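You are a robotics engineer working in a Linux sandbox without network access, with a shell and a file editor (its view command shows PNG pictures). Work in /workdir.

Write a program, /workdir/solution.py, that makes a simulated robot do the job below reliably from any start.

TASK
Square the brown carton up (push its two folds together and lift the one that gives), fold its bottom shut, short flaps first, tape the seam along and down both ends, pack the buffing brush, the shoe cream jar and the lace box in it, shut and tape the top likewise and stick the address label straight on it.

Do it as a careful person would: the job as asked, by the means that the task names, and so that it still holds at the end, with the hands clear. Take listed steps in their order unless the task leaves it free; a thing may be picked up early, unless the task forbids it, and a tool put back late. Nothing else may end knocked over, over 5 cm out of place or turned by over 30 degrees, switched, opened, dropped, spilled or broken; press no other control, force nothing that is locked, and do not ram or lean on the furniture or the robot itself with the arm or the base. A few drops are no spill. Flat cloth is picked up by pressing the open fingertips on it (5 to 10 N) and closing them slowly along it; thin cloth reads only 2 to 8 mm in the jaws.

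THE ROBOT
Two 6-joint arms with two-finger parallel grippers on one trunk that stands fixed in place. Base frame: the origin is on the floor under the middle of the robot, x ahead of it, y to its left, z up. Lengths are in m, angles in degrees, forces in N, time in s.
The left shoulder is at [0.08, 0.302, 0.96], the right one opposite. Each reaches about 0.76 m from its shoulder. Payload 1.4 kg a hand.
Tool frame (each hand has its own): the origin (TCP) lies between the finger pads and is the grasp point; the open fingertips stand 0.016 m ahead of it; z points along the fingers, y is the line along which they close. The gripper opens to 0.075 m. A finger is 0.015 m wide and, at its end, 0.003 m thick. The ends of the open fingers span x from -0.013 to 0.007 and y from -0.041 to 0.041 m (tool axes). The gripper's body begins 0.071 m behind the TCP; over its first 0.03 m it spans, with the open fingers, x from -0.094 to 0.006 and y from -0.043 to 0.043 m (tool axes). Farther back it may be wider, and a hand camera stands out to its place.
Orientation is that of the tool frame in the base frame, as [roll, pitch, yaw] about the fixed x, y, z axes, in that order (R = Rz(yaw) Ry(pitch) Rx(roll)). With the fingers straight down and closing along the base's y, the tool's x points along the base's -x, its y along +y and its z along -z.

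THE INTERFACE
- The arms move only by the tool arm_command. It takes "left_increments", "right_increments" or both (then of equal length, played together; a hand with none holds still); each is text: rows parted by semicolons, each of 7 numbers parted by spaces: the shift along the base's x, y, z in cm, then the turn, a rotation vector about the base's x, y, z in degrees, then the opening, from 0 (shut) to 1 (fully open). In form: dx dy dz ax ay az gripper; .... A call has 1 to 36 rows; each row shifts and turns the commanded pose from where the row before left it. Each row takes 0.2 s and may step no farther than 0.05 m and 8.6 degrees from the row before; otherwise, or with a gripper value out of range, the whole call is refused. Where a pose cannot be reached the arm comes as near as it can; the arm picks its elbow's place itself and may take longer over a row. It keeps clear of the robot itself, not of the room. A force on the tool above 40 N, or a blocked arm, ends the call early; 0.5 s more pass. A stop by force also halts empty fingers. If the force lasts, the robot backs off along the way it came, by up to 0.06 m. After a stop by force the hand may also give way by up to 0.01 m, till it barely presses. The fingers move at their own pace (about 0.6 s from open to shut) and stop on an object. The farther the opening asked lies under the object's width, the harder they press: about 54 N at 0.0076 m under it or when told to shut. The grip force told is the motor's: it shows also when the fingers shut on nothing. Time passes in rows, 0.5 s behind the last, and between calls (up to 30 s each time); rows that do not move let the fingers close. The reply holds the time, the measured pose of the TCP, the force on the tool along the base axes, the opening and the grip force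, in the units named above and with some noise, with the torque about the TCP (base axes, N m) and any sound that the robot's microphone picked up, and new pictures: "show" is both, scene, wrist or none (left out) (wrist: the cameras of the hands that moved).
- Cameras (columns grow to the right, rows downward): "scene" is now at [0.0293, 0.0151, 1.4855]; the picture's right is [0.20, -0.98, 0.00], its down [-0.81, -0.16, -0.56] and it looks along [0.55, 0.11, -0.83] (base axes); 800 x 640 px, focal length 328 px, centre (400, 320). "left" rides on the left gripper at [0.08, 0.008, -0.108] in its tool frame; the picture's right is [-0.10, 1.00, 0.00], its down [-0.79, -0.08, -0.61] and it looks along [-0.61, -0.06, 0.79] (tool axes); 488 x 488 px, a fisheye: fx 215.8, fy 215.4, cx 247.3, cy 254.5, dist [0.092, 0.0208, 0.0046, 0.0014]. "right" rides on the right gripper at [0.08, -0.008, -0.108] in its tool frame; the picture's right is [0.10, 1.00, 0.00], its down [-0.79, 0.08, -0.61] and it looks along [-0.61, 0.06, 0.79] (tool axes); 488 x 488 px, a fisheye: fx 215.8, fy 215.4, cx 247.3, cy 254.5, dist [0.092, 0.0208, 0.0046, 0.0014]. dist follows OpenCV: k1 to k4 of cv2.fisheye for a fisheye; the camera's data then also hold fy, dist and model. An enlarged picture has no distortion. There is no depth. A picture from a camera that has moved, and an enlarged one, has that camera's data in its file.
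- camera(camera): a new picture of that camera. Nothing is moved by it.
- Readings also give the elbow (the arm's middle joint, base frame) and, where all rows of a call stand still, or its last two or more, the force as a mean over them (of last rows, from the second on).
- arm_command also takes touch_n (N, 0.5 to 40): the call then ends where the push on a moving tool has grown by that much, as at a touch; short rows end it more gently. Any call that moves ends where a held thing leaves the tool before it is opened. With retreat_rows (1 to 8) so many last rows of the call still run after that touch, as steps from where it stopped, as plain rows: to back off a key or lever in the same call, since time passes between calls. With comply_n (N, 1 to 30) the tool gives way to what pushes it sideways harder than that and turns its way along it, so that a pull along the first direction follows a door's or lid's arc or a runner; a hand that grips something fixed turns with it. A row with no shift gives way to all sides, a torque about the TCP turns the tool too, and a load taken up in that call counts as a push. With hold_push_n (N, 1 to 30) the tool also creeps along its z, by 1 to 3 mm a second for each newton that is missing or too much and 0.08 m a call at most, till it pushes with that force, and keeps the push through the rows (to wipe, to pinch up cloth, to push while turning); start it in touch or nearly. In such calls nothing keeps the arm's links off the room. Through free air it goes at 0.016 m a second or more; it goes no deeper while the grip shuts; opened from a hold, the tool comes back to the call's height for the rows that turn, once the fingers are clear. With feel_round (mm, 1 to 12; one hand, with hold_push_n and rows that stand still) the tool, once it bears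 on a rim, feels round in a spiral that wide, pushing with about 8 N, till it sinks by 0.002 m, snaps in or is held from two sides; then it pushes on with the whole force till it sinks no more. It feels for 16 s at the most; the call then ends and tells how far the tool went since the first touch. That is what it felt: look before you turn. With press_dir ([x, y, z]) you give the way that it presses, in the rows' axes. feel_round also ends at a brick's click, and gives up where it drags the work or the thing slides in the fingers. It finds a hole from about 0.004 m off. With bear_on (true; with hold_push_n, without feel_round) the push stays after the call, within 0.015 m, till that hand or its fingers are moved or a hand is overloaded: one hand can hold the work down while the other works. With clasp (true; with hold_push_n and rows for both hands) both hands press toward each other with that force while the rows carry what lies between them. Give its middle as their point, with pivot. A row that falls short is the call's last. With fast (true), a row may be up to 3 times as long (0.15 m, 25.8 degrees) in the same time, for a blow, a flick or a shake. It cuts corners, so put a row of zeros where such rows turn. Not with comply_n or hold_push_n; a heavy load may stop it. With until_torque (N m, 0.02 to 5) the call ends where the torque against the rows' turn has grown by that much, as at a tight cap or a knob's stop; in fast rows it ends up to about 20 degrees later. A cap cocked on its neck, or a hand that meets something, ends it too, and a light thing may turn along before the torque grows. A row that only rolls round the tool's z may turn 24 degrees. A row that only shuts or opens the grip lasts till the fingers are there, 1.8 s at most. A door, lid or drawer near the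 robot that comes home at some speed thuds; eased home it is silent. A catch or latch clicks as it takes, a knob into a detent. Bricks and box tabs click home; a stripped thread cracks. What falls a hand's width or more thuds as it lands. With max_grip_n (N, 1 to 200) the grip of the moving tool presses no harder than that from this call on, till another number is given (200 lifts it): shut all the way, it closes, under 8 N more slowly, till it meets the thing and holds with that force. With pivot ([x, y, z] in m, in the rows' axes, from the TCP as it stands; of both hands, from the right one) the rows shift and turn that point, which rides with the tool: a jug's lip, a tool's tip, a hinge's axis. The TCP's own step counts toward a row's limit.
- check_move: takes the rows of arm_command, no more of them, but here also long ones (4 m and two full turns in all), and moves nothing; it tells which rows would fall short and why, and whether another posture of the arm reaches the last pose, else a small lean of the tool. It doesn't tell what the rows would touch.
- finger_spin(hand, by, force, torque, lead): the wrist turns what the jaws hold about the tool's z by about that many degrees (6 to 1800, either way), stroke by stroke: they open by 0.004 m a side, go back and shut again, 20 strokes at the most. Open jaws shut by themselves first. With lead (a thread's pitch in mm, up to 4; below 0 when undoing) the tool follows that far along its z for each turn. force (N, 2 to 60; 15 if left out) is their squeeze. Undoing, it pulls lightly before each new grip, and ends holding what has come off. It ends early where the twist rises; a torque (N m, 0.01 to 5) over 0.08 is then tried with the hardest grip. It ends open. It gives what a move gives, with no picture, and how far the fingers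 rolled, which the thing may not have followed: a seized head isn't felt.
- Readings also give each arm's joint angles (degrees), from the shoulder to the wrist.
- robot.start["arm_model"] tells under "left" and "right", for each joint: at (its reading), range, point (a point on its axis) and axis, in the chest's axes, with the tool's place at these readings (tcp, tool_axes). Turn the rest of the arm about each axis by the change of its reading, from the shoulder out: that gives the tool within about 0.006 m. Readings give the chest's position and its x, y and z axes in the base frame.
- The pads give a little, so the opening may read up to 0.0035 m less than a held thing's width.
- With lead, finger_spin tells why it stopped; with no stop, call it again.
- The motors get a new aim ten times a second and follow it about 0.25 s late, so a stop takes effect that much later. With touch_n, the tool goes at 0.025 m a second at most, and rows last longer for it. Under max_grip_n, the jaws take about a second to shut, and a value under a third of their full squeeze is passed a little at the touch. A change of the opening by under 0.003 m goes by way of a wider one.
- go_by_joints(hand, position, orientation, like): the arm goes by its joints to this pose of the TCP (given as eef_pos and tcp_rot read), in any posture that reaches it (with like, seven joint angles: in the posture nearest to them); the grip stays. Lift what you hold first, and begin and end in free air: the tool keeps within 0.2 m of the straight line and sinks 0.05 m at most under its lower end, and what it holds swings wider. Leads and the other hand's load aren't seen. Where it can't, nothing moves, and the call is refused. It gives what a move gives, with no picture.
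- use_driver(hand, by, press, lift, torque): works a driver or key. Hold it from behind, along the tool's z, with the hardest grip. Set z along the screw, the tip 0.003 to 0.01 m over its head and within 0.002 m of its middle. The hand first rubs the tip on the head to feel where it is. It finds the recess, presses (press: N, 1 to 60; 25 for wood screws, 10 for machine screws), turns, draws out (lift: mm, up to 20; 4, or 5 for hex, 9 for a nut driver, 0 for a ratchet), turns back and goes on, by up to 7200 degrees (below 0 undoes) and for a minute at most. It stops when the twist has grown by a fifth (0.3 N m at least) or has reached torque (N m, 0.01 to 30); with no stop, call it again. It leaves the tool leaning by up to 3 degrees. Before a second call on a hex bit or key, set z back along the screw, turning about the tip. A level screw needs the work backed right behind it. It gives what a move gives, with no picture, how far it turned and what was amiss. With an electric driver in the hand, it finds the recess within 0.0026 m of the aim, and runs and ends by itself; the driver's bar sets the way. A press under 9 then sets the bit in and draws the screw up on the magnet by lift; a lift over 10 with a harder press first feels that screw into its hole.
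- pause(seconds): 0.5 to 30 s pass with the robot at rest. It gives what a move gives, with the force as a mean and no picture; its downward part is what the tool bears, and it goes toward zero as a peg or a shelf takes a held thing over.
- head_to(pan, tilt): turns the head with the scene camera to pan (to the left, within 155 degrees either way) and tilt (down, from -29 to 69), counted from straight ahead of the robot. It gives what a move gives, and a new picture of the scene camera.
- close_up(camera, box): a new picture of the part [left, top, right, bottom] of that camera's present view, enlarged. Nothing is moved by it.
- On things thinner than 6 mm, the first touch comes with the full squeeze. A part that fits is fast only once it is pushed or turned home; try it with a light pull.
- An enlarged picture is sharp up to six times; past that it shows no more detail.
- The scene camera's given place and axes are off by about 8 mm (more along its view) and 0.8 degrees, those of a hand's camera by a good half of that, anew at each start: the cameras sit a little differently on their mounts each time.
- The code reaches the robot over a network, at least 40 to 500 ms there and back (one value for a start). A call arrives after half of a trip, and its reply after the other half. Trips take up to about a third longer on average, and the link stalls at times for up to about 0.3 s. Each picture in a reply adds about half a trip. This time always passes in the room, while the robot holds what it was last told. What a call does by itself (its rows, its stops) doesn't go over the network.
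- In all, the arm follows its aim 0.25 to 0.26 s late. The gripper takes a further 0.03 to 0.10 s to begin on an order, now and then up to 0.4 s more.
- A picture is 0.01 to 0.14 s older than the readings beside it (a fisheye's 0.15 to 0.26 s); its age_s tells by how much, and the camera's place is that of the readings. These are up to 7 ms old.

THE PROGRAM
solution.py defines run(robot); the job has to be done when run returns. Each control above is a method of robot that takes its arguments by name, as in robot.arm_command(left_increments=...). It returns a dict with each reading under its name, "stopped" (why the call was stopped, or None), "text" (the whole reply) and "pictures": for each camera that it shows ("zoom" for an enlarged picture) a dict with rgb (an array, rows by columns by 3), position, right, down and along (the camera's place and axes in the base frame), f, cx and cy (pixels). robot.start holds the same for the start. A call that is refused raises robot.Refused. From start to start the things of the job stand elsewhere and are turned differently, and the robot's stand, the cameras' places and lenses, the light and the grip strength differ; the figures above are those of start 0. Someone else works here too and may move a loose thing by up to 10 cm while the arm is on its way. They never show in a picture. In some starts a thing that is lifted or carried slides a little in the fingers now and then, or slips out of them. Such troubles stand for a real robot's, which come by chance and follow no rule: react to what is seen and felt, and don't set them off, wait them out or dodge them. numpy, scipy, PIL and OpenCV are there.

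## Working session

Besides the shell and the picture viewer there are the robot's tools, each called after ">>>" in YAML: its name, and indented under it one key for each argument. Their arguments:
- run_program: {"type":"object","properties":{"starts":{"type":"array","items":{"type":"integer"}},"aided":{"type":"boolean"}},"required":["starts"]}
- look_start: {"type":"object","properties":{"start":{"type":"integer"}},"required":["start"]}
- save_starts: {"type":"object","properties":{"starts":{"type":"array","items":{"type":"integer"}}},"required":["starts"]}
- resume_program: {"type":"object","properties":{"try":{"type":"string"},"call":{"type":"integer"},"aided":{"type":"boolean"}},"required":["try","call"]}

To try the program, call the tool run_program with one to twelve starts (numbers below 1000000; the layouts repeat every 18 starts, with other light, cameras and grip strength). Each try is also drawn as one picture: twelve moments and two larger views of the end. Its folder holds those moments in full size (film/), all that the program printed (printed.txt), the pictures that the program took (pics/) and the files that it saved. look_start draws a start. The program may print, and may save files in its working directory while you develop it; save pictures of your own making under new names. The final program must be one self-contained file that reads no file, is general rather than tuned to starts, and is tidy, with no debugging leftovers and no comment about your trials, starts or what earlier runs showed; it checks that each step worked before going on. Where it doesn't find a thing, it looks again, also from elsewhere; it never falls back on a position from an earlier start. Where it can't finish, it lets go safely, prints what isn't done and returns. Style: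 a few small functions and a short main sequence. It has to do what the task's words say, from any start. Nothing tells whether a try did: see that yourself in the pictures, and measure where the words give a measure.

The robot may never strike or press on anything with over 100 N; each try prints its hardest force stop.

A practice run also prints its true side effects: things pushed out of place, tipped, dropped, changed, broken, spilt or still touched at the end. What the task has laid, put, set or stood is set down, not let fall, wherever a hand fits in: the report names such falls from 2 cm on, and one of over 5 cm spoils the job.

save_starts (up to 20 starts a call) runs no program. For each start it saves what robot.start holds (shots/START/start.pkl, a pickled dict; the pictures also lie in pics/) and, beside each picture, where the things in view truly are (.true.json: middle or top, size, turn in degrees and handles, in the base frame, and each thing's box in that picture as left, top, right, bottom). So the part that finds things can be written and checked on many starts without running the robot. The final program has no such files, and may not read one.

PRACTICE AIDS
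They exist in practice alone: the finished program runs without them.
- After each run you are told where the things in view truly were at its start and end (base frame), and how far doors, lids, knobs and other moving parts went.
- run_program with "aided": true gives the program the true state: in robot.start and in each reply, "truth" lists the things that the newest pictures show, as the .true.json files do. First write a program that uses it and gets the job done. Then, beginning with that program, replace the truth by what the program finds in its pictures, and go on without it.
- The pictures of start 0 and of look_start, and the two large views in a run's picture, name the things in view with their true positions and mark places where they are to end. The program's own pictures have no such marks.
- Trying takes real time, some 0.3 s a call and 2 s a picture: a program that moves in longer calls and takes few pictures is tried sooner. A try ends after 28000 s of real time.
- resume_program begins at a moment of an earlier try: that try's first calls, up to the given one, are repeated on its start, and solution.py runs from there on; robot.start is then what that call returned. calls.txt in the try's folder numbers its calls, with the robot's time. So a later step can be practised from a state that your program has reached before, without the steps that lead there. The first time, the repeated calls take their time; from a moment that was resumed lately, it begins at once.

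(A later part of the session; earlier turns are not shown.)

```bash
cd /workdir; cat src/60_tape*; cat dev/hook.py
```

```text
# ---------------------------------------------------------------- taping

ROLLER, ROLLER_RADIUS = vec(0.1415, -0.0505, 0.032), 0.012
WALL, TOP = HALF_LENGTH + ROLLER_RADIUS, 0.004 + ROLLER_RADIUS      # where the roller's axis runs
ROLL = disc(0.054, 0.008, 0.056, 0.037, 0.0095)
ROLL_FACE = ROLL[1::2]
TAPE_ON_GUN = [ROLL[ROLL[:, 0] > 0.02], ROLL_FACE, disc(0.0125, 0.008, 0.056, *ROLLER[:2]),
               np.array([(x, y, z) for x, y in ((0.072, 0.0495), (0.1335, -0.0595), ROLLER[:2])
                         for z in (0.008, 0.056)])]
GUN_LIFTED = to(vec(0.42, -0.4, 0.91), rot(Z, -140) @ TAPING.R, at=TCP)


class Taper:
    """Steers the roller of the held gun along the seam, from the carton's right end to its left.

    The roller's place is told by how far along the seam and how far up it is, and the gun's slope.
    """

    def __init__(self, job):
        self.job, self.bot, self.arm = job, job.bot, job.bot.right
        self.hold = TAPING.R            # the tool's axes in the gun's
        self.steer, self.ray, self.place, self.rips = FREE, None, (-0.2, 0.03, 88), 0

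    def pose(self, along, up, slope, push=FREE):
        lid, nose = self.job.carton, -vec(0, cos(slope), sin(slope))
        return to(lid.at(0, along, up), lid.axes @ frame(-X, nose) @ self.hold, push=push)

    def fly(self, *way, speed=0.04):
        """Takes the roller through the air."""
        self.steer, self.place = FREE, way[-1]
        self.bot.go(right=[self.pose(*place) for place in way], speed=speed)
        self.bot.settle('right')

    def correct(self, shift):
        """Takes the roller to be so far from where it was thought to be."""
        self.arm.use(self.arm.at + self.arm.true_R.T @ shift)

    def see_gun(self):
        """Corrects the roller's place and the gun's tilt in the fingers by a picture."""
        roller, axes = self.arm.now(), self.arm.true_R @ self.hold.T
        sight = self.job.sight(roller - 0.06 * axes[:, 0], 0.13)
        self.ray = unit(roller - sight.view.position)
        across = frame(self.ray, Z)[:, :2]
        orange = (sight.masks['tape'] + sight.masks['carton']) / 2 - 0.45
        evidence = orange - 0.5 * sight.masks['table']

        def placed(parts, x):
            return [roller + across @ x[:2] + (part - ROLLER) @ (axes @ rot(Y, x[2])).T
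                    for part in parts]

        def score(x):
            return (sight.covered(evidence, placed(TAPE_ON_GUN, x))[0] - 5 * x[2] ** 2
                    - 2 * sight.covered(orange, placed([ROLL_FACE], x))[0])

        x = max((climb(score, (*shift, 0), (0.005, 0.005, 2))
                 for shift in product((-0.01, 0.01), repeat=2)), key=score)
        require(sight.share('carton', placed(TAPE_ON_GUN, x)) > 0.5, 'the tape gun is not seen')
        self.correct(across @ x[:2])
        self.hold = rot(Y, -x[2]) @ self.hold

    def roll(self, place, normal, press=0, tries=1):
        """Goes to a place on the seam and presses against the face with that outward normal."""
        axes, self.place = self.job.carton.axes, place
        outwards, sideways, onwards = axes @ normal, axes[:, 0], axes @ np.cross(normal, X)
        for _ in range(tries):
            self.bot.go(right=self.pose(*place, self.steer - outwards * press), speed=0.04)
            self.rips += self.bot.heard('rip')
            lag = self.arm.lag() - outwards * (outwards @ self.arm.lag())
            if normal is Y:     # here a push along the face would ease the roller off it
                self.arm.correct(joints=3)
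            else:
                wanted = self.steer + 0.5 * self.arm.stiffness() @ lag
                self.steer = (onwards * np.clip(wanted @ onwards, -0.5, 1.5)
                              + sideways * np.clip(wanted @ sideways, -1.5, 1.5))
            if norm(lag) < 0.005:
                break
        check_hold(self.job, 'right')
        require(norm(self.arm.lag()) < 0.03, 'the roller has left its way')
        if normal is not Z and press > 3 and outwards @ self.arm.lag() > 0.004:
            self.correct(self.arm.lag() * (1, 1, 0))        # the carton has slid away

    def touch(self, place, normal, way=None):
        """Sets the roller lightly on a face, and corrects its place, along the way, by that."""
        outwards = self.job.carton.axes @ normal
        way = outwards if way is None else way / (way @ outwards)
        self.roll(place, normal)
        self.roll(place, normal, 1.8)
        self.correct(way * np.clip(outwards @ self.arm.lag(), -0.01, 0.01))
        self.roll(place, normal, 1.8)
        self.roll(place, normal, 3.2, tries=2)

    def run(self, end, normal, press):
        """Rolls on to a place in short steps."""
        start, end = vec(*self.place), vec(*end)
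        for t in np.linspace(0, 1, int(norm((end - start)[:2]) / 0.011) + 2):
            self.roll(mix(start, end, t), normal, press, tries=2)

    def stick(self, end, normal, press):
        """Rolls over a stretch, harder each time, till tape is heard to come. Gives that press."""
        start, rips = self.place, self.rips
        for press in press + np.arange(4) * 0.8:
            self.run(end, normal, press)
            if self.rips > rips:
                return press
            self.roll(start, normal, 1)
        raise Failed('the tape does not stick')


def lay_tape(job, taper):
    """Rolls the tape up the right end, along the seam and down the left end."""
    bot, lid = job.bot, job.carton
    holding_R, spot = lid.axes @ aim(-133, 26), lid.at(0.055, 0.02, 0.012)
    taper.fly((-0.175, -0.03, 88), speed=0.1)
    taper.see_gun()
    taper.fly((-0.145, -0.058, 88))
    taper.touch((-WALL, -0.058, 88), -Y, taper.ray)
    taper.run((-WALL, -0.009, 88), -Y, taper.stick((-WALL, -0.029, 88), -Y, 5))
    taper.fly((-WALL - 0.002, 0.004, 88), (-0.122, 0.022, 88), (-0.099, 0.023, 88))
    taper.touch((-0.099, TOP, 88), Z)
    taper.run((-0.04, TOP, 88), Z, 6)
    bot.go(to(push=FREE), speed=0.05)
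    bot.go([to(bot.left.p + lid.axes @ vec(0, 0.03, 0.02)),
            to(spot + Z * 0.02 - holding_R[:, 2] * 0.06, holding_R, 0, at=TIP)], spin=60)
    taper.run((-0.01, TOP, 82), Z, 6)
    taper.run((0.075, TOP, 40), Z, 6)
    bot.go([to(spot + Z * 0.012), to(spot), to(push=-Z * 10)], speed=0.06)
    taper.touch((0.075, TOP, 36), Z)
    taper.run((0.102, TOP, 36), Z, 5.5)
    taper.fly((0.106, TOP, 36), (0.12, 0.02, 36), (0.133, 0.004, 36), (0.132, -0.008, 36))
    bot.go(to(push=lid.axes[:, 1] * 2 - Z * 10))
    taper.touch((WALL, -0.008, 36), Y)
    taper.stick((WALL, -0.06, 36), Y, taper.stick((WALL, -0.035, 36), Y, 4.2))
    taper.fly((WALL, -0.055, 36))


def cut_tape(job, taper):
    """Takes the left hand away and draws the gun off the carton, which cuts the tape."""
    bot, left = job.bot, job.bot.left
    along, up, slope = taper.place
    taper.fly(taper.place)
    bot.go([to(push=FREE, at=TIP), to(left.now() + Z * 0.03 - left.R[:, 2] * 0.08),
            to(vec(0.42, 0.25, 0.97), aim(-40, 60))], spin=60)
    if along > 0.11:
        taper.fly((WALL + 0.002, up, 60), (0.14, -0.04, 60), (0.16, -0.02, 60), (0.17, 0, 60),
                  (0.17, 0.06, 62))
    else:
        taper.fly((along - 0.005, 0.08, max(slope, 60)))
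    bot.go(right=[taper.pose(min(along, 0), 0.08, 80), taper.pose(-0.2, 0.08, 88)])


def tape(job):
    """Tapes the seam that the left hand holds shut, and down both ends."""
    bot, taper = job.bot, Taper(job)
    job.see_carton()
    pick(job, GUN, [TAPING])
    bot.right.load = 4, bot.right.load[1]
    upright = to(job.carton.at(-0.05, -0.23, 0.19), taper.pose(*taper.place)['R'])
    bot.go(right=[GUN_LIFTED, upright], spin=40)
    bot.right.use(TAPING.R.T @ (ROLLER - TAPING.p))
    try:
        taper.fly(taper.place, speed=0.2)
        job.see_carton()
        lay_tape(job, taper)
    finally:
        cut_tape(job, taper)
        bot.travel(right=GUN_LIFTED)
        put(job, 'right', job.gun_stand)
    bot.travel(READY, READY)
    sight = job.see_carton()[0]
    seam = [job.carton.placed(block(0.02, 0.05, 0.004, 0.004, 0, y)) for y in (-0.08, 0, 0.08)]
    require(all(sight.share('tape', [part]) > 0.4 for part in seam), 'the seam is not taped')


def seal(job):
    if not job.places[GUN].near(job.gun_stand, 0.04, 15):
        park_gun(job)
    shut_long_flaps(job)
    tape(job)


# ---------------------------------------------------------------- the label

LABEL_ASIDE = -0.036        # of the seam


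def take_label(job):
    """Pinches the end of the label that stands out of the feeder, and peels it off."""
    bot, label = job.bot, job.find(LABEL)

    def way(slant):
        R = label.axes @ aim(*slant, -90)
        return [to(label.at(x, 0, 0.075 + z), R, grip, at=TIP) for x, z, grip in (
            (-0.094, 0.05, 0.4), (-0.074, 0, 0.4), (-0.044, 0, 0.4), (-0.042, 0.012, 0),
            (-0.029, 0.06, 0), (-0.014, 0.1, 0), (-0.084, 0.13, 0))]

    slant = max(product((0, -10, 10, -20), (38, 42, 46, 50)),
                key=lambda slant: min(job.ease('left', way(slant), but=LABEL), 6))
    over, before, at_end, shut, *off = way(slant)
    bot.travel(over)
    bot.go(before)
    bot.settle('left', tries=2)
    bot.go(at_end, speed=0.05)
    bot.settle('left')
    bot.go(shut, speed=0.02)
    bot.pause(0.6)
    bot.go(off, speed=0.05)
    return slant


def stick_label(job):
    """Lays the label lengthwise on the near half of the top and presses it on."""
    bot, lid = job.bot, job.carton
    turn, dip = take_label(job)

    def laying(along, up, grip=0):
        return to(lid.at(LABEL_ASIDE, along, up), lid.axes @ aim(turn - 90, dip, -90), grip, at=TIP)

    def pressing(along, up, press=0):
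        return to(lid.at(LABEL_ASIDE, along, 0.004 + up), lid.axes @ aim(35, 50), 0, -Z * press, at=TIP)

    def press(along, stay=False):
        bot.go(right=[pressing(along, 0.025), pressing(along, 0), pressing(along, 0, 6)], speed=0.06)
        if not stay:
            bot.go(right=[pressing(along, 0), pressing(along, 0.025)], speed=0.06)

    bot.go([to(vec(0.4, 0.12, 0.98), laying(0, 0)['R']), laying(0.044, 0.12)], pressing(-0.12, 0.08))
    bot.settle(tries=2)
    bot.go(laying(0.044, 0.016), speed=0.05)
    bot.settle('left')
    press(-0.04)
    press(-0.005, stay=True)
    bot.go([laying(0.044, 0.016, 0.15), laying(0.074, 0.017, 0.15), laying(0.094, 0.08, 0.15)], speed=0.04)
    bot.go(to(vec(0.4, 0.2, 0.98)), [pressing(-0.005, 0), pressing(-0.005, 0.025)])
    press(0.04)
    bot.go(right=pressing(-0.12, 0.08))
    bot.travel(READY, READY)


def label_turn(job):
    """By how much the label on the carton is turned against it, or None if there is none."""
    sight = job.see_carton()[0]

    def shape(x):
        return [job.carton.placed(block(0.076, 0.114, 0.004, 0.004) @ rot(Z, x[2]).T + (*x[:2], 0))]

    if sight.share('white', [job.carton.placed(block(0.14, 0.2, 0.004, 0.004))]) < 0.1:
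        return None
    return sight.fit('white', shape, [(LABEL_ASIDE, 0, 0)], (0.006, 0.006, 4))[2]


def label(job):
    if label_turn(job) is None:
        stick_label(job)
    turn = label_turn(job)
    require(turn is not None, 'the label is not on the carton')
    require(abs(turn) < 10, 'the label is not straight')

# ---- practice only
import pickle,time,traceback,base64,zlib,copy
np.set_printoptions(precision=4,suppress=True,linewidth=200)
TRUTH={}; FRESH={}; NOW=dict(t=0,calls=0); _log=open('log.txt','w'); T0=time.time(); RESUME=None; STOP=None
def log(*a): print('[%d t%.0f]'%(NOW['calls'],NOW['t']),*a,file=_log,flush=True)
class Spy:
    def __init__(s,robot): s._r=robot; s.start=robot.start; s.Refused=robot.Refused; s.note(robot.start)
    def note(s,r):
        if r.get('truth'):
            FRESH.clear()
            for t in r['truth']: FRESH[t['name'].replace('brown carton ','')]=t
            TRUTH.update(FRESH)
    def __getattr__(s,name):
        def call(**kw):
            r=getattr(s._r,name)(**kw); NOW['calls']+=1; NOW['t']=r.get('t',NOW['t']); s.note(r)
            extra=[l for l in r['text'].split('\n') if not l.startswith(('t:','left_','right_','chest','head pan','left joints','right joints','stops so far','heard: rip'))]
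            if extra and name in('arm_command','pause'): log('  >>',str(extra)[:260])
            return r
        return call
def mm(v): return ' '.join('%.0f'%(x*1e3) for x in v)
def pl(p): return 'None' if p is None else '(%.0f %.0f %.0f)'%(p[0]*1e3,p[1]*1e3,p[2])
def rep(bot,tag=''): log(tag,' | '.join('%s %s lag %s'%(h[0],mm(a.now()),mm(a.lag())) for h,a in bot.arms.items()))
def true_of(thing):
    t=FRESH.get({'tape gun':'red tape gun'}.get(thing.name,thing.name))
    return '' if not t else 'true %s z%.0f tilt %s'%(pl((*t['centre'][:2],t['yaw'])),t['centre'][2]*1e3,t['tilt'])
def true_carton():
    c=FRESH.get('brown carton'); s=''
    if c:
        yaw=wrap(c['yaw']+90,180); p=vec(*c['centre']); up=c['tilt'] in range(80,100)
        if up: p=p+rot(Z,yaw)@X*0.0765*(1 if p[2]>0.83 else -1)
        s='true %s z%.0f tilt %s '%(pl((*p[:2],yaw)),p[2]*1e3,c['tilt'])
    return s+' '.join('%s:%.0f'%(''.join(w[0] for w in k.replace('back','K').replace(' flap','').split()),t['now']) for k,t in sorted(FRESH.items()) if 'now' in t and (abs(t['now'])>2 or k=='back wall'))
def after(owner,name,f):
    old=owner[name] if isinstance(owner,dict) else getattr(owner,name)
    def new(*a,**k):
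        r=old(*a,**k); f(r,*a,**k); return r
    owner.__setitem__(name,new) if isinstance(owner,dict) else setattr(owner,name,new)
G=globals()
def _located(r,s,thing,around=None):
    log('  locate',thing.name,'wrist' if s.view.fisheye else '',pl(r),r and '%.2f %.2f'%tuple(s.share(c,[r.placed(p) for p in thing.parts]) for c in(thing.colour,'table')),true_of(thing))
after(Sight,'locate',_located)
after(Job,'see_carton',lambda r,j,*a,**k: log('  carton',pl(j.carton),r[1].round(),'%.2f %.3f'%tuple(r[0].share(c,j.carton_parts((*j.carton[:3],*r[1]))) for c in('carton','table')),'spill %.2f'%r[0].spill('carton',j.carton_parts((*j.carton[:3],*r[1]))),true_carton()))
after(Taper,'roll',lambda r,t,q,n,press=0,**k: log('    roll %.0f %.0f e%.0f N%.1f at'%(q[0]*1e3,q[1]*1e3,q[2],press),mm(t.job.carton.own(t.arm.now())),'steer',(t.steer@t.job.carton.axes).round(1),'rips',t.rips,'RIP'*t.bot.heard('rip')))
def _gun(r,t,*a,**k):
    lid=t.job.carton
    g=None if a else FRESH.get('red tape gun'); s=''
    if g:
        c=TRUTH['brown carton']; yaw=wrap(c['yaw']+90,180); p=vec(*c['centre']); p=p+rot(Z,yaw)@X*0.0765*(1 if p[2]>0.83 else -1); tl=Place(p[0],p[1],yaw,lid.z)
        Gm=t.arm.true_R@t.hold.T; hd=vec(*g['handles'][0])-g['centre']; w=np.cross(unit(Gm@vec(-0.097,-0.018,0)),unit(hd)); s='true '+mm(tl.own(g['centre']+from_rotvec(np.degrees(w))@Gm@(ROLLER-Z*0.029)))+' tilt %s'%(np.degrees(w)@Gm).round(1)
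    log('  gun' if not a else '  touched',mm(TAPING.R@t.arm.at+TAPING.p-ROLLER),'pitch %.1f'%turn_between(t.hold,TAPING.R)[1],'now',mm(lid.own(t.arm.now())),s)
after(Taper,'see_gun',_gun); after(Taper,'touch',_gun)
after(G,'pick',lambda r,j,thing,*a: log('  picked',thing.name,'gap',j.bot.arms[r.hand].gap))
after(G,'put',lambda r,j,h,p: log('  put',pl(p)))
after(G,'take_label',lambda r,j: log('  label dip',r,j.bot.left.gap))
import sys
def _caller():
    f=sys._getframe(2)
    while f.f_code.co_name in('go','move','together','travel','settle','new','send','_sent'): f=f.f_back
    return '%s:%d'%(f.f_code.co_name,f.f_lineno)
def _off(a):
    d=norm(a.told[0]-a.reading[0]); return ' off %.0f/%.0f'%(d*1e3,norm(turn_between(a.told[1],a.reading[1]))) if d>0.07 else ''
def peek(b,tag):
    if TRUTH: b.robot.camera(camera='scene'); log('  peek',tag,true_carton(),' '.join(true_of(t) for t in (BRUSH,JAR,LACES,LABEL) if tag=='pack'))
def _together(r,b,pose,*steps,**k):
    if len(steps)==10: peek(b,'turned')
after(Bot,'together',_together)
after(G,'crack',lambda r,b,a: peek(b,'crack'))
after(G,'lower',lambda r,j,t: peek(j.bot,'pack'))
def _sent(r,b,rows,**k): log('      .',_caller(),' | '.join('%s %s lag %s g%.0f%s'%(h[0],mm(b.arms[h].now()),mm(b.arms[h].lag()),b.arms[h].gap*1e3,_off(b.arms[h])) for h in rows))
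after(Bot,'send',_sent)
_cmd=Arm.command
def _command(a):
    r=_cmd(a); q=joints_for(a.hand,*r[:2]); over=q is not None and min(*(q-LIMITS[:,0]),*(LIMITS[:,1]-q))<0.31
    if over and not getattr(a,'over',0): log('  !! limit',a.hand,q.round(),mm(a.p))
    a.over=over; return r
Arm.command=_command
def dump(job,i):
    b=job.bot; keep=b.robot,b.reply,b.overview; b.robot=None; b.reply={k:v for k,v in b.reply.items() if k!='pictures'}
    ov=b.overview and ({**b.overview.picture,'rgb':None},b.overview.size)
    st=dict(i=i,calls=NOW['calls'],job={k:v for k,v in vars(job).items() if k not in('bot','places','held','homes')},places={t.name:p for t,p in job.places.items()},homes={t.name:p for t,p in job.homes.items()},arms={h:vars(a) for h,a in b.arms.items()},mounts=b.mounts,ov=ov,reply=b.reply)
    def plain(x): return ('P',*x) if isinstance(x,Place) else {k:plain(v) for k,v in x.items()} if isinstance(x,dict) else x
    pickle.dump(plain(st),open('state%02d.pkl'%i,'wb')); b.robot,b.reply,b.overview=keep
def restore(robot,blob):
    def rich(x): return Place(*x[1:]) if isinstance(x,tuple) and len(x)==5 and isinstance(x[0],str) else {k:rich(v) for k,v in x.items()} if isinstance(x,dict) else x
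    st=min((rich(pickle.loads(zlib.decompress(base64.b64decode(b)))) for b in blob),key=lambda st:abs(st['reply']['t']-robot.start['t'])+norm(vec(*st['reply']['left_eef_pos'])-robot.start['left_eef_pos'])*100); NOW['calls']=st['calls']; job=Job(robot); b=job.bot; vars(job).update(st['job'])
    job.places.update({t:st['places'][t.name] for t in(FLAT,GUN,JAR,BRUSH,LACES,LABEL) if t.name in st['places']})
    job.homes={t:st['homes'][t.name] for t in(GUN,JAR,BRUSH,LACES) if t.name in st.get('homes',{})}
    for h,a in b.arms.items(): vars(a).update(st['arms'][h])
    b.mounts=st['mounts']; b.overview=View({**st['ov'][0],'rgb':np.zeros((*st['ov'][1][::-1],3),np.uint8)}); return job,st['i']
_Finit=Failed.__init__
def _failed(e,*a):
    _Finit(e,*a); log('FAILED',str(a)[:150],[(f.name,f.lineno) for f in traceback.extract_stack()[-7:-1] if f.name not in('require','new','take','send')])
Failed.__init__=_failed
_letgo=let_go
def let_go(job):
    rep(job.bot); job.bot.robot.camera(camera='scene'); log(true_carton()); _letgo(job)
def run(robot):
    robot=Spy(robot); job,first=restore(robot,RESUME) if RESUME else (Job(robot),0)
    for i,(name,*step) in list(enumerate(STEPS))[first:STOP]:
        if i: dump(job,i)
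        log('==',i,name,'real %.0f'%(time.time()-T0))
        try: ok=carry_out(job,*step)
        except Exception: log('CRASH',traceback.format_exc()[-700:]); ok=False
        if not ok: print('GAVE UP',i,name); log('GAVE UP'); return
    if job.carton: job.sight(job.carton.at(),0.2)
    log('DONE',true_carton(),true_of(LABEL),'real %.0f'%(time.time()-T0)); print('DONE')
```

```bash
cd /workdir; ls runs/093_start2 runs/093_start2/film; grep -n -v '^$' runs/093_start2/log.txt | cut -c1-220 | tail -n 70
```

```text
runs/093_start2:
calls.txt
ends1.png
film
film.png
log.txt
pics
printed.txt
solution.py
state01.pkl
state02.pkl
state03.pkl
state04.pkl
state05.pkl
state06.pkl
state07.pkl
state08.pkl
state09.pkl
state10.pkl
state11.pkl
state12.pkl
state13.pkl
state14.pkl
state15.pkl
state16.pkl
state17.pkl
state18.pkl
state19.pkl
state20.pkl
state21.pkl
state22.pkl
state23.pkl
state24.pkl

runs/093_start2/film:
00_0s.png
01_56s.png
02_97s.png
03_162s.png
04_224s.png
05_334s.png
06_492s.png
07_664s.png
08_744s.png
09_860s.png
10_1001s.png
11_1067s.png
549:[538 t961]       . take:1009 r 484 -430 765 lag 1 -0 2 g22
550:[540 t964]       . take:1015 r 480 -431 854 lag 5 2 8 g22
551:[540 t964]   picked tape gun gap 0.0218
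552:[541 t968]       . tape:1756 r 582 -305 1031 lag 0 -0 1 g22
553:[542 t969]       . fly:1629 r 592 -246 869 lag 4 -2 4 g22
554:[543 t970]       . fly:1630 r 593 -247 870 lag 2 -1 3 g22
555:[544 t970]   carton (451 -110 46) [90. 90. 90. 90.] 0.69 0.013 spill -0.00 true (448 -109 45) z792 tilt 90 Kt:91 Kw:90 fb:90 ft:90 lb:90 lt:95 lw:90 rt:95 rw:90
556:[545 t972]       . fly:1629 r 575 -229 807 lag 2 -2 5 g22
557:[546 t973]       . fly:1630 r 573 -229 804 lag 5 -1 9 g22
558:[547 t973]   gun -52 44 -57 pitch 0.9 now 55 -214 13 true 63 -165 -31 tilt [-3.2 17.1  0.7]
559:[548 t977]       . fly:1629 r 577 -221 801 lag -21 11 -17 g22
560:[549 t978]       . roll:1664 r 571 -221 802 lag -29 25 -18 g22
561:[549 t978] FAILED ('the roller has left its way',) [('lay_tape', 1714), ('touch', 1684), ('roll', 1676)]
562:[550 t979]       . fly:1629 r 571 -221 802 lag -29 25 -18 g22
563:[551 t983]       . cut_tape:1739 l 422 250 969 lag -2 -0 1 g32
564:[552 t987]       . fly:1629 r 546 -204 916 lag -1 4 6 g22
565:[553 t988]       . fly:1630 r 546 -203 923 lag -1 3 -0 g22
566:[554 t990]       . cut_tape:1746 r 592 -244 926 lag 4 -3 -3 g22
567:[555 t994]       . tape:1764 r 420 -398 912 lag -0 -2 -2 g22
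568:[556 t996]       . put:1065 r 493 -444 810 lag -3 14 -23 g22
569:[557 t997]       . put:1069 r 490 -435 774 lag -0 5 -9 g22
570:[558 t998]       . release:1058 r 492 -431 766 lag -2 1 -1 g48
571:[559 t999]       . release:1059 r 492 -431 766 lag -2 1 -1 g48
572:[560 t1001]       . put:1072 r 491 -430 862 lag -2 0 0 g48
573:[560 t1001]   put (495 -480 -105)
574:[560 t1001]  l 423 251 969 lag -3 -1 1 | r 491 -430 862 lag -2 0 0
575:[561 t1001] Kt:53 Kw:90 ft:52 lt:92 lw:90 rb:90 rt:87 rw:90
576:[562 t1002]       . back_off:1904 r 491 -430 862 lag 0 -0 0 g48
577:[563 t1003]       . back_off:1905 r 491 -425 920 lag 2 1 2 g48
578:[564 t1004]       . back_off:1904 l 415 257 981 lag 0 1 0 g32
579:[565 t1005]       . back_off:1905 l 398 270 998 lag 2 0 2 g32
580:[566 t1009]       . retire:1918 r 314 -334 983 lag -6 -0 -9 g48
581:[567 t1011]       . retire:1918 l 310 326 979 lag 1 -1 -6 g32
582:[568 t1011]   carton (427 -87 45) [54. 53. 90. 90.] 0.96 0.014 spill 0.00 true (424 -87 45) z792 tilt 90 Kt:53 Kw:90 ft:52 lb:90 lt:92 lw:90 rb:90 rt:87 rw:90
583:[569 t1011]   carton (428 -88 45) [56. 52. 90. 90.] 0.96 0.013 spill 0.00 true (424 -87 45) z792 tilt 90 Kt:53 Kw:90 ft:52 lb:90 lt:92 lw:90 rb:90 rt:87 rw:90
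584:[570 t1018]   >> ["left hand out of reach, approached as far as the arm can: row 22 (row 22: the arm would meet the robot's body; short by 0.01 m and 0.0 degrees)"]
585:[570 t1018] FAILED ('a pose was out of reach',) [('together', 343), ('go', 330)]
586:[570 t1018]  l 292 -27 800 lag 0 0 0 | r 484 -216 795 lag 0 0 0
587:[571 t1018] true (424 -86 45) z792 tilt 90 Kt:54 Kw:90 ft:52 lb:90 lt:92 lw:90 rb:90 rt:88 rw:90
588:[572 t1020]       . back_off:1904 r 485 -227 806 lag -3 0 1 g30
589:[573 t1021]       . back_off:1905 r 469 -244 852 lag 8 -2 10 g30
590:[574 t1022]       . back_off:1904 l 280 -26 810 lag 1 -1 1 g30
591:[575 t1024]       . back_off:1905 l 261 -30 860 lag 1 -3 6 g30
592:[576 t1027]       . retire:1918 r 311 -335 981 lag -3 1 -7 g30
593:[577 t1031]       . retire:1918 l 311 323 976 lag 0 2 -4 g30
594:[578 t1031]   carton (428 -89 45) [54. 53. 90. 90.] 0.96 0.014 spill 0.00 true (423 -87 45) z792 tilt 90 Kt:53 Kw:90 ft:52 lb:90 lt:92 lw:90 rb:90 rt:87
595:[579 t1031]   carton (427 -88 45) [55. 53. 90. 90.] 0.96 0.014 spill 0.00 true (423 -87 45) z792 tilt 90 Kt:53 Kw:90 ft:52 lb:90 lt:92 lw:90 rb:90 rt:87
596:[580 t1037]   >> ["left hand out of reach, approached as far as the arm can: row 21 (row 21: the arm would meet the robot's body; short by 0.005 m and 0.0 degrees)"]
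597:[580 t1037] FAILED ('a pose was out of reach',) [('together', 343), ('go', 330)]
598:[580 t1037]  l 290 -30 801 lag 0 0 0 | r 482 -219 795 lag 0 0 0
599:[581 t1037] true (423 -87 45) z792 tilt 90 Kt:53 Kw:90 ft:52 lb:90 lt:92 lw:90 rb:90 rt:87
600:[582 t1038]       . back_off:1904 r 480 -230 806 lag -1 1 1 g30
601:[583 t1039]       . back_off:1905 r 469 -247 854 lag 5 -1 8 g30
602:[584 t1040]       . back_off:1904 l 279 -31 812 lag 1 -2 0 g30
603:[585 t1042]       . back_off:1905 l 260 -32 859 lag 0 -5 8 g30
604:[586 t1045]       . retire:1918 r 311 -336 981 lag -3 2 -7 g30
605:[587 t1049]       . retire:1918 l 311 319 980 lag -0 5 -8 g30
606:[588 t1049]   carton (425 -88 46) [54. 53. 90. 90.] 0.96 0.014 spill 0.00 true (422 -87 45) z792 tilt 90 Kt:53 Kw:90 fb:90 ft:52 lb:90 lt:92 lw:90 rb:90 rt:87
607:[589 t1049]   carton (425 -88 45) [55. 53. 90. 90.] 0.96 0.014 spill -0.00 true (422 -87 45) z792 tilt 90 Kt:53 Kw:90 fb:90 ft:52 lb:90 lt:92 lw:90 rb:90 rt:87 rw:90
608:[590 t1055]   >> ["left hand out of reach, approached as far as the arm can: row 21 (row 21: the arm would meet the robot's body; short by 0.01 m and 0.0 degrees)"]
609:[590 t1055] FAILED ('a pose was out of reach',) [('together', 343), ('go', 330)]
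610:[590 t1055]  l 287 -34 802 lag 0 0 0 | r 482 -221 796 lag 0 0 0
611:[591 t1055] true (422 -87 45) z792 tilt 90 Kt:53 Kw:90 fb:90 ft:52 lb:90 lt:92 lw:90 rb:90 rt:87 rw:90
612:[592 t1056]       . back_off:1904 r 478 -231 807 lag 1 -1 1 g30
613:[593 t1058]       . back_off:1905 r 468 -248 852 lag 6 -2 11 g30
614:[594 t1058]       . back_off:1904 l 275 -33 811 lag 1 -3 2 g30
615:[595 t1060]       . back_off:1905 l 256 -33 860 lag 1 -7 8 g30
616:[596 t1064]       . retire:1918 r 312 -334 982 lag -3 -0 -8 g30
617:[597 t1067]       . retire:1918 l 312 323 981 lag -2 2 -9 g30
618:[597 t1067] GAVE UP
```

```bash
cd /workdir; sed -n 530,549p runs/093_start2/log.txt | cut -c1-200; ls runs/093_start2/pics | tail -n 22; cat dev/mont.py; cat /tmp/c.py; cat dev/off.py; grep -h "  gun " runs/093_start*/log.txt | cut -c1-150
```

```text
[518 t927]       . shut_long_flaps:1580 r 447 -218 900 lag 2 -1 3 g0
[519 t928]       . shut_long_flaps:1582 r 448 -218 901 lag 0 -1 1 g0
[520 t931]       . shut_long_flaps:1585 l 459 -7 902 lag -2 1 -1 g3 | r 494 -175 850 lag -3 -3 -4 g0 off 77/14
[521 t935]       . crease_long_flap:1535 l 432 -34 887 lag -3 1 -2 g3
[522 t936]       . crease_long_flap:1536 l 446 -20 898 lag -4 -0 -1 g2
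[523 t937]       . crease_long_flap:1537 l 445 -21 897 lag -3 0 -1 g30
[524 t939]       . crease_long_flap:1538 l 389 4 947 lag -1 1 4 g30
[525 t939]   carton (452 -111 47) [90. 18. 85. 85.] 0.77 0.008 spill 0.00 true (448 -108 45) z792 tilt 90 Kt:90 Kw:90 fb:90 ft:18 lb:90 lt:92 lw:90 rb:90 rt:91 rw:90
[526 t941]       . shut_long_flaps:1590 l 471 -22 904 lag -0 -2 1 g32
[527 t942]       . shut_long_flaps:1591 l 470 -25 904 lag 0 1 1 g32
[528 t945]       . shut_long_flaps:1593 l 438 -63 852 lag -8 -5 -6 g33 off 72/12
[529 t946]       . shut_long_flaps:1594 l 426 -76 852 lag -8 -4 -6 g33 off 113/20
[530 t950]       . shut_long_flaps:1596 r 349 -330 998 lag 1 -0 2 g75
[531 t950]   carton (451 -110 46) [90. 90. 90. 90.] 0.69 0.013 spill 0.00 true (448 -108 45) z792 tilt 90 Kt:91 Kw:90 fb:90 ft:90 lb:90 lt:95 lw:90 rt:95 rw:90
[532 t955]       . hover:990 r 490 -429 861 lag -0 -1 1 g48
[533 t956]       . hover:991 r 489 -430 827 lag 1 -0 -0 g48
[535 t957]   locate tape gun wrist (489 -480 -106) 0.98 0.00 true (482 -477 -106) z769 tilt 0
[536 t959]       . take:1006 r 482 -431 768 lag 2 1 -1 g48
[537 t960]       . take:1007 r 483 -430 765 lag 1 -0 2 g48
[538 t961]       . take:1009 r 484 -430 765 lag 1 -0 2 g22
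597_zoom.json
597_zoom.png
611_scene.json
611_scene.png
618_zoom.json
618_zoom.png
619_zoom.json
619_zoom.png
621_scene.json
621_scene.png
628_zoom.json
628_zoom.png
629_zoom.json
629_zoom.png
631_scene.json
631_scene.png
638_zoom.json
638_zoom.png
639_zoom.json
639_zoom.png
641_scene.json
641_scene.png
import sys,glob,re
from PIL import Image,ImageDraw
# mont.py RUN pattern cols width [from] [to]; scene pictures are cropped to the work area
run=sorted(glob.glob('/workdir/runs/%s*'%sys.argv[1]))[-1] if sys.argv[1]!='-' else sorted(glob.glob('/workdir/runs/*'),key=lambda s:int(s.split('/')[-1].split('_')[0]))[-1]
fs=sorted((f for f in glob.glob(run+'/pics/*.png') if re.search(sys.argv[2],f.split('/')[-1])),key=lambda f:int(f.split('/')[-1].split('_')[0]))
cols=int(sys.argv[3]);w=int(sys.argv[4])
a=int(sys.argv[5]) if len(sys.argv)>5 else 0; b=int(sys.argv[6]) if len(sys.argv)>6 else None
fs=fs[a:b]
ims=[Image.open(f).convert('RGB') for f in fs]; ims=[i.crop((200,130,600,450)) if 'scene' in f else i for i,f in zip(ims,fs)]
ims=[i.resize((w,i.height*w//i.width),Image.LANCZOS) for i in ims]
h=max(i.height for i in ims)
M=Image.new('RGB',(cols*w,h*((len(ims)+cols-1)//cols)))
for i,(im,f) in enumerate(zip(ims,fs)):
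    ImageDraw.Draw(im).text((3,3),f.split('/')[-1][:-4],fill=(255,255,0)); M.paste(im,((i%cols)*w,(i//cols)*h))
M.save('/workdir/v/m.png'); print(run,len(fs),M.size)
exec(open('/workdir/dev/off.py').read())
import re
def zoom_at(run,call):
    calls=open('runs/%s/calls.txt'%run).read().split('\n'); n=sum(1 for c in calls[:call] if 'close_up' in c); return pics(run,'zoom')[n-1]
ims=[]
for d in sorted(glob.glob('runs/07[1-9]_*')+glob.glob('runs/080_*')):
    run=d[5:]
    try: L=open('runs/%s/log.txt'%run).read().split('\n')
    except: continue
    if not L[0].startswith('[0 ') and not L[0].startswith('[1 '): continue
    for step in (13,25,26):
        i=[k for k,l in enumerate(L) if '== %d '%step in l]
        if not i: continue
        l=[l for l in (L[i[0]:] if step==26 else L[:i[0]][::-1]) if '  carton (' in l][0]
        call=int(l[1:].split()[0]); c=[float(v) for v in re.search(r'carton \(([^)]*)\)',l)[1].split()]; lid=Place(c[0]/1e3,c[1]/1e3,c[2],HINGES[1 if step==13 else 3])
        S=scene_sight(run,zoom_at(run,call)); blue=state(run)['job']['blue']
        sat=cv2.cvtColor(np.float32(S.view.rgb*vec(0.8,1,1.2)/blue),cv2.COLOR_RGB2HSV)
        job=NS(see_carton=lambda:(S,0),carton=lid)
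        m=lambda x,y,k: np.divide(*S.covered(sat[...,k].copy(),[lid.placed(block(0.02,0.04,0.004,0.004,x,y))]))
        print(run,step,'sat seam %.2f %.2f card %.2f'%(m(0,-0.09,1),m(0,0.09,1),m(0.05,0,1)),'hue %.0f'%m(0,0.09,0),'label',label_turn(job),'sat %.2f val %.2f'%(m(-0.04,0,1),m(-0.04,0,2)) if step==26 else '',re.findall(r'true \([^)]*\) z8[45]\d tilt \d+ real',L[-2])[:1] if step==26 else '')
import os,glob,pickle,json,sys,time; os.chdir('/workdir')
for f in sorted(glob.glob('src/*.py')): exec(compile(open(f).read(),f,'exec'))
np.set_printoptions(precision=4,suppress=True,linewidth=200)
def save(im,f='v/a.png'): cv2.imwrite(f,np.ascontiguousarray(im[...,::-1]))
def sheet(ims,cols,w=None,f='v/a.png'):
    if w: ims=[cv2.resize(i,(w,int(i.shape[0]*w/i.shape[1])),interpolation=cv2.INTER_AREA) for i in ims]
    h=max(i.shape[0] for i in ims); w=max(i.shape[1] for i in ims); ims=[np.pad(i,((0,h-i.shape[0]),(0,w-i.shape[1]),(0,0))) for i in ims]; ims+=[ims[0]*0]*(-len(ims)%cols)
    save(np.vstack([np.hstack(ims[i:i+cols]) for i in range(0,len(ims),cols)]),f)
def survey_of(d):
    S=pickle.load(open(d+'/survey.pkl','rb')); return [View(*v) for v in S['views']],S['truth']
def true_flat(T):
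    w=T['back wall']; a=-vec(*w['axis'][:2],0); l=np.cross(Z,a); return vec(*w['pivot'][:2],TABLE)+l*0.185,bearing(a)
RUNS=sorted(glob.glob('runs/070_*'),key=lambda s:int(s.split('start')[1]))
LAY=pickle.load(open('dev/layouts.pkl','rb'))
def layout(d): return LAY[int(d.split('start')[1])%18]
def start_truth(d):
    T=dict(survey_of(d)[1]); T.update({k:t for k,t in layout(d).items() if isinstance(t,dict)})
    n=int(d.split('start')[1])%18
    T.setdefault('red tape gun',dict(centre=[0.548,-0.384,0.769],yaw=12) if n==6 else dict(centre=[0.439,-0.327,0.769],yaw=10)); return T
def pic(f):
    j=json.load(open(f[:-4]+'.json')); j=j.get('camera',j) if isinstance(j.get('camera'),dict) else j
    j['rgb']=cv2.imread(f)[...,::-1].copy(); return j
def fake_job(n):
    L=LAY[n]; job=Job.__new__(Job); job.held={}; job.homes={}; job.carton=None; job.turns=0; job.fold_height=0.01; job.folds=[0]*4
    def P(k,turn=0,period=180):
        t=L[k]; return Place(*t['centre'][:2],wrap(t['yaw']+turn,period))
    job.places={JAR:P('shoe cream jar',0,10),BRUSH:P('buffing brush'),LACES:P('lace box'),FLAT:Place(*L['flat'][0],L['flat'][1])}
    job.places[GUN]=P('red tape gun',0,360) if 'red tape gun' in L else Place(0.548,-0.384,12)
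    if 'label feeder' in L: f=P('label feeder',90); job.places[LABEL]=Place(*f.at(-0.026)[:2],f.yaw)
    else:
        d=[d for d in RUNS if int(d.split('start')[1])==n]; t=d and survey_of(d[0])[1].get('address label'); job.places[LABEL]=Place(*t['centre'][:2],wrap(t['yaw']+90,180)) if t else Place(0.63,0.27,0)
    job.front,_,job.right_edge,job.left_edge=L['table']
    if n==12: job.front,job.right_edge,job.left_edge=0.19,-0.6,0.6
    if job.left_edge<0.5: job.left_edge=0.55
    plan(job); return job
def num(f): return int(f.split('/')[-1].split('_')[0])
def pics(run,kind): return sorted(glob.glob('runs/%s/pics/*_%s.png'%(run,kind)),key=num)
def state(run): return pickle.load(open(sorted(glob.glob('runs/%s/state*.pkl'%run))[-1],'rb'))
def scene_sight(run,f):
    st=state(run); return Sight(View(pic(f)).mounted(st['mounts']['scene']),st['job']['blue'])
def draw(S,parts,col=(0,255,0),im=None):
    im=S.view.rgb.copy() if im is None else im
    for p in parts: cv2.polylines(im,[cv2.convexHull(np.int32(S.view.project(p)))],True,col,1)
    return im
def job_at(run,i):
    def rich(x): return Place(*x[1:]) if isinstance(x,tuple) and len(x)==5 and isinstance(x[0],str) else {k:rich(v) for k,v in x.items()} if isinstance(x,dict) else x
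    st=rich(pickle.load(open('runs/%s/state%02d.pkl'%(run,i),'rb'))); job=Job.__new__(Job); vars(job).update(st['job']); job.held={}
    job.places={t:st['places'][t.name] for t in(FLAT,GUN,JAR,BRUSH,LACES,LABEL) if t.name in st['places']}; job.homes={}; job.st=st; return job
Thing.__repr__=lambda t:t.name
from types import SimpleNamespace as NS
def _with_bot(f):
    def g(*a):
        job=f(*a); job.bot=NS(arms={h:NS(error=job.st['arms'][h]['error'] if hasattr(job,'st') else np.zeros(9)) for h in SIDE}); return job
    return g
job_at=_with_bot(job_at); _fake=fake_job; fake_job=_with_bot(fake_job)
[281 t516]   gun -3 3 -1 pitch 0.5 now 0 -178 -31 true 0 -181 -32 tilt [ 0.1 -0.3  0.3]
[557 t1001]   gun -3 4 1 pitch 0.1 now -1 -176 -30 true -3 -175 -31 tilt [-0.   0.2  0.5]
[295 t571]   gun -1 2 1 pitch 0.7 now 0 -176 -32 true -0 -175 -32 tilt [ 0.1 -0.7  0.7]
[566 t1079]   gun -3 3 -3 pitch 0.6 now 2 -179 -29 true 2 -178 -28 tilt [-0.   0.   1.4]
[330 t672]   gun -1 2 3 pitch 0.4 now -4 -174 -33 true -4 -175 -32 tilt [ 0.1 -0.4  0.2]
[597 t1215]   gun -4 -0 -16 pitch 5.7 now 15 -172 -28 true 14 -172 -29 tilt [-0.   0.1  0.2]
[313 t614]   gun 0 1 3 pitch 0.7 now -4 -175 -33 true -5 -176 -34 tilt [-0.   0.1  0.7]
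[585 t1134]   gun -2 3 2 pitch 0.3 now -3 -178 -32 true -6 -175 -32 tilt [ 0.  -0.1  0.7]
[289 t575]   gun -1 2 2 pitch 0.3 now -3 -176 -32 true 2 -183 -32 tilt [ 0.  -0.2  0.7]
[555 t1100]   gun -2 3 1 pitch 0.5 now -3 -175 -33 true -6 -175 -34 tilt [ 0.1 -0.7  0.8]
[303 t567]   gun -3 -1 -13 pitch 5.0 now 12 -171 -32 true 12 -179 -36 tilt [ 0.1 -0.5  0.3]
[582 t1092]   gun -2 2 0 pitch 0.5 now -2 -176 -34 true -3 -178 -35 tilt [ 0.1 -0.3  0.7]
[278 t495]   gun -1 2 1 pitch 0.5 now -2 -176 -31 true -1 -173 -30 tilt [ 0.  -0.   0.3]
[547 t973]   gun -52 44 -57 pitch 0.9 now 55 -214 13 true 63 -165 -31 tilt [-3.2 17.1  0.7]
[294 t517]   gun -1 1 -0 pitch 0.7 now 1 -176 -31 true 2 -175 -32 tilt [ 0.  -0.2  0.8]
[265 t511]   gun -2 2 -1 pitch 0.5 now 1 -175 -30 true 1 -176 -30 tilt [ 0.  -0.1  0.4]
[532 t1007]   gun -3 2 -3 pitch 0.5 now 2 -176 -33 true -1 -177 -33 tilt [ 0.  -0.3  0.9]
[315 t617]   gun -2 2 -2 pitch 0.3 now 2 -177 -30 true 3 -176 -31 tilt [ 0.  -0.1  0. ]
[581 t1132]   gun -2 2 -1 pitch 0.5 now 1 -178 -32 true -1 -175 -33 tilt [-0.   0.1  0.5]
[297 t589]   gun -2 4 4 pitch 0.4 now -4 -177 -30 true -5 -177 -31 tilt [-0.   0.2  0.5]
[562 t1096]   gun -2 3 2 pitch 0.3 now -7 -174 -37 true -11 -171 -37 tilt [ 0.  -0.2  1. ]
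[294 t560]   gun -2 3 2 pitch 0.1 now -3 -176 -31 true -2 -180 -32 tilt [-0.   0.   1.2]
[561 t1067]   gun -3 3 -0 pitch 0.7 now -1 -175 -29 true -3 -175 -29 tilt [-0.1  0.3  0.8]
```

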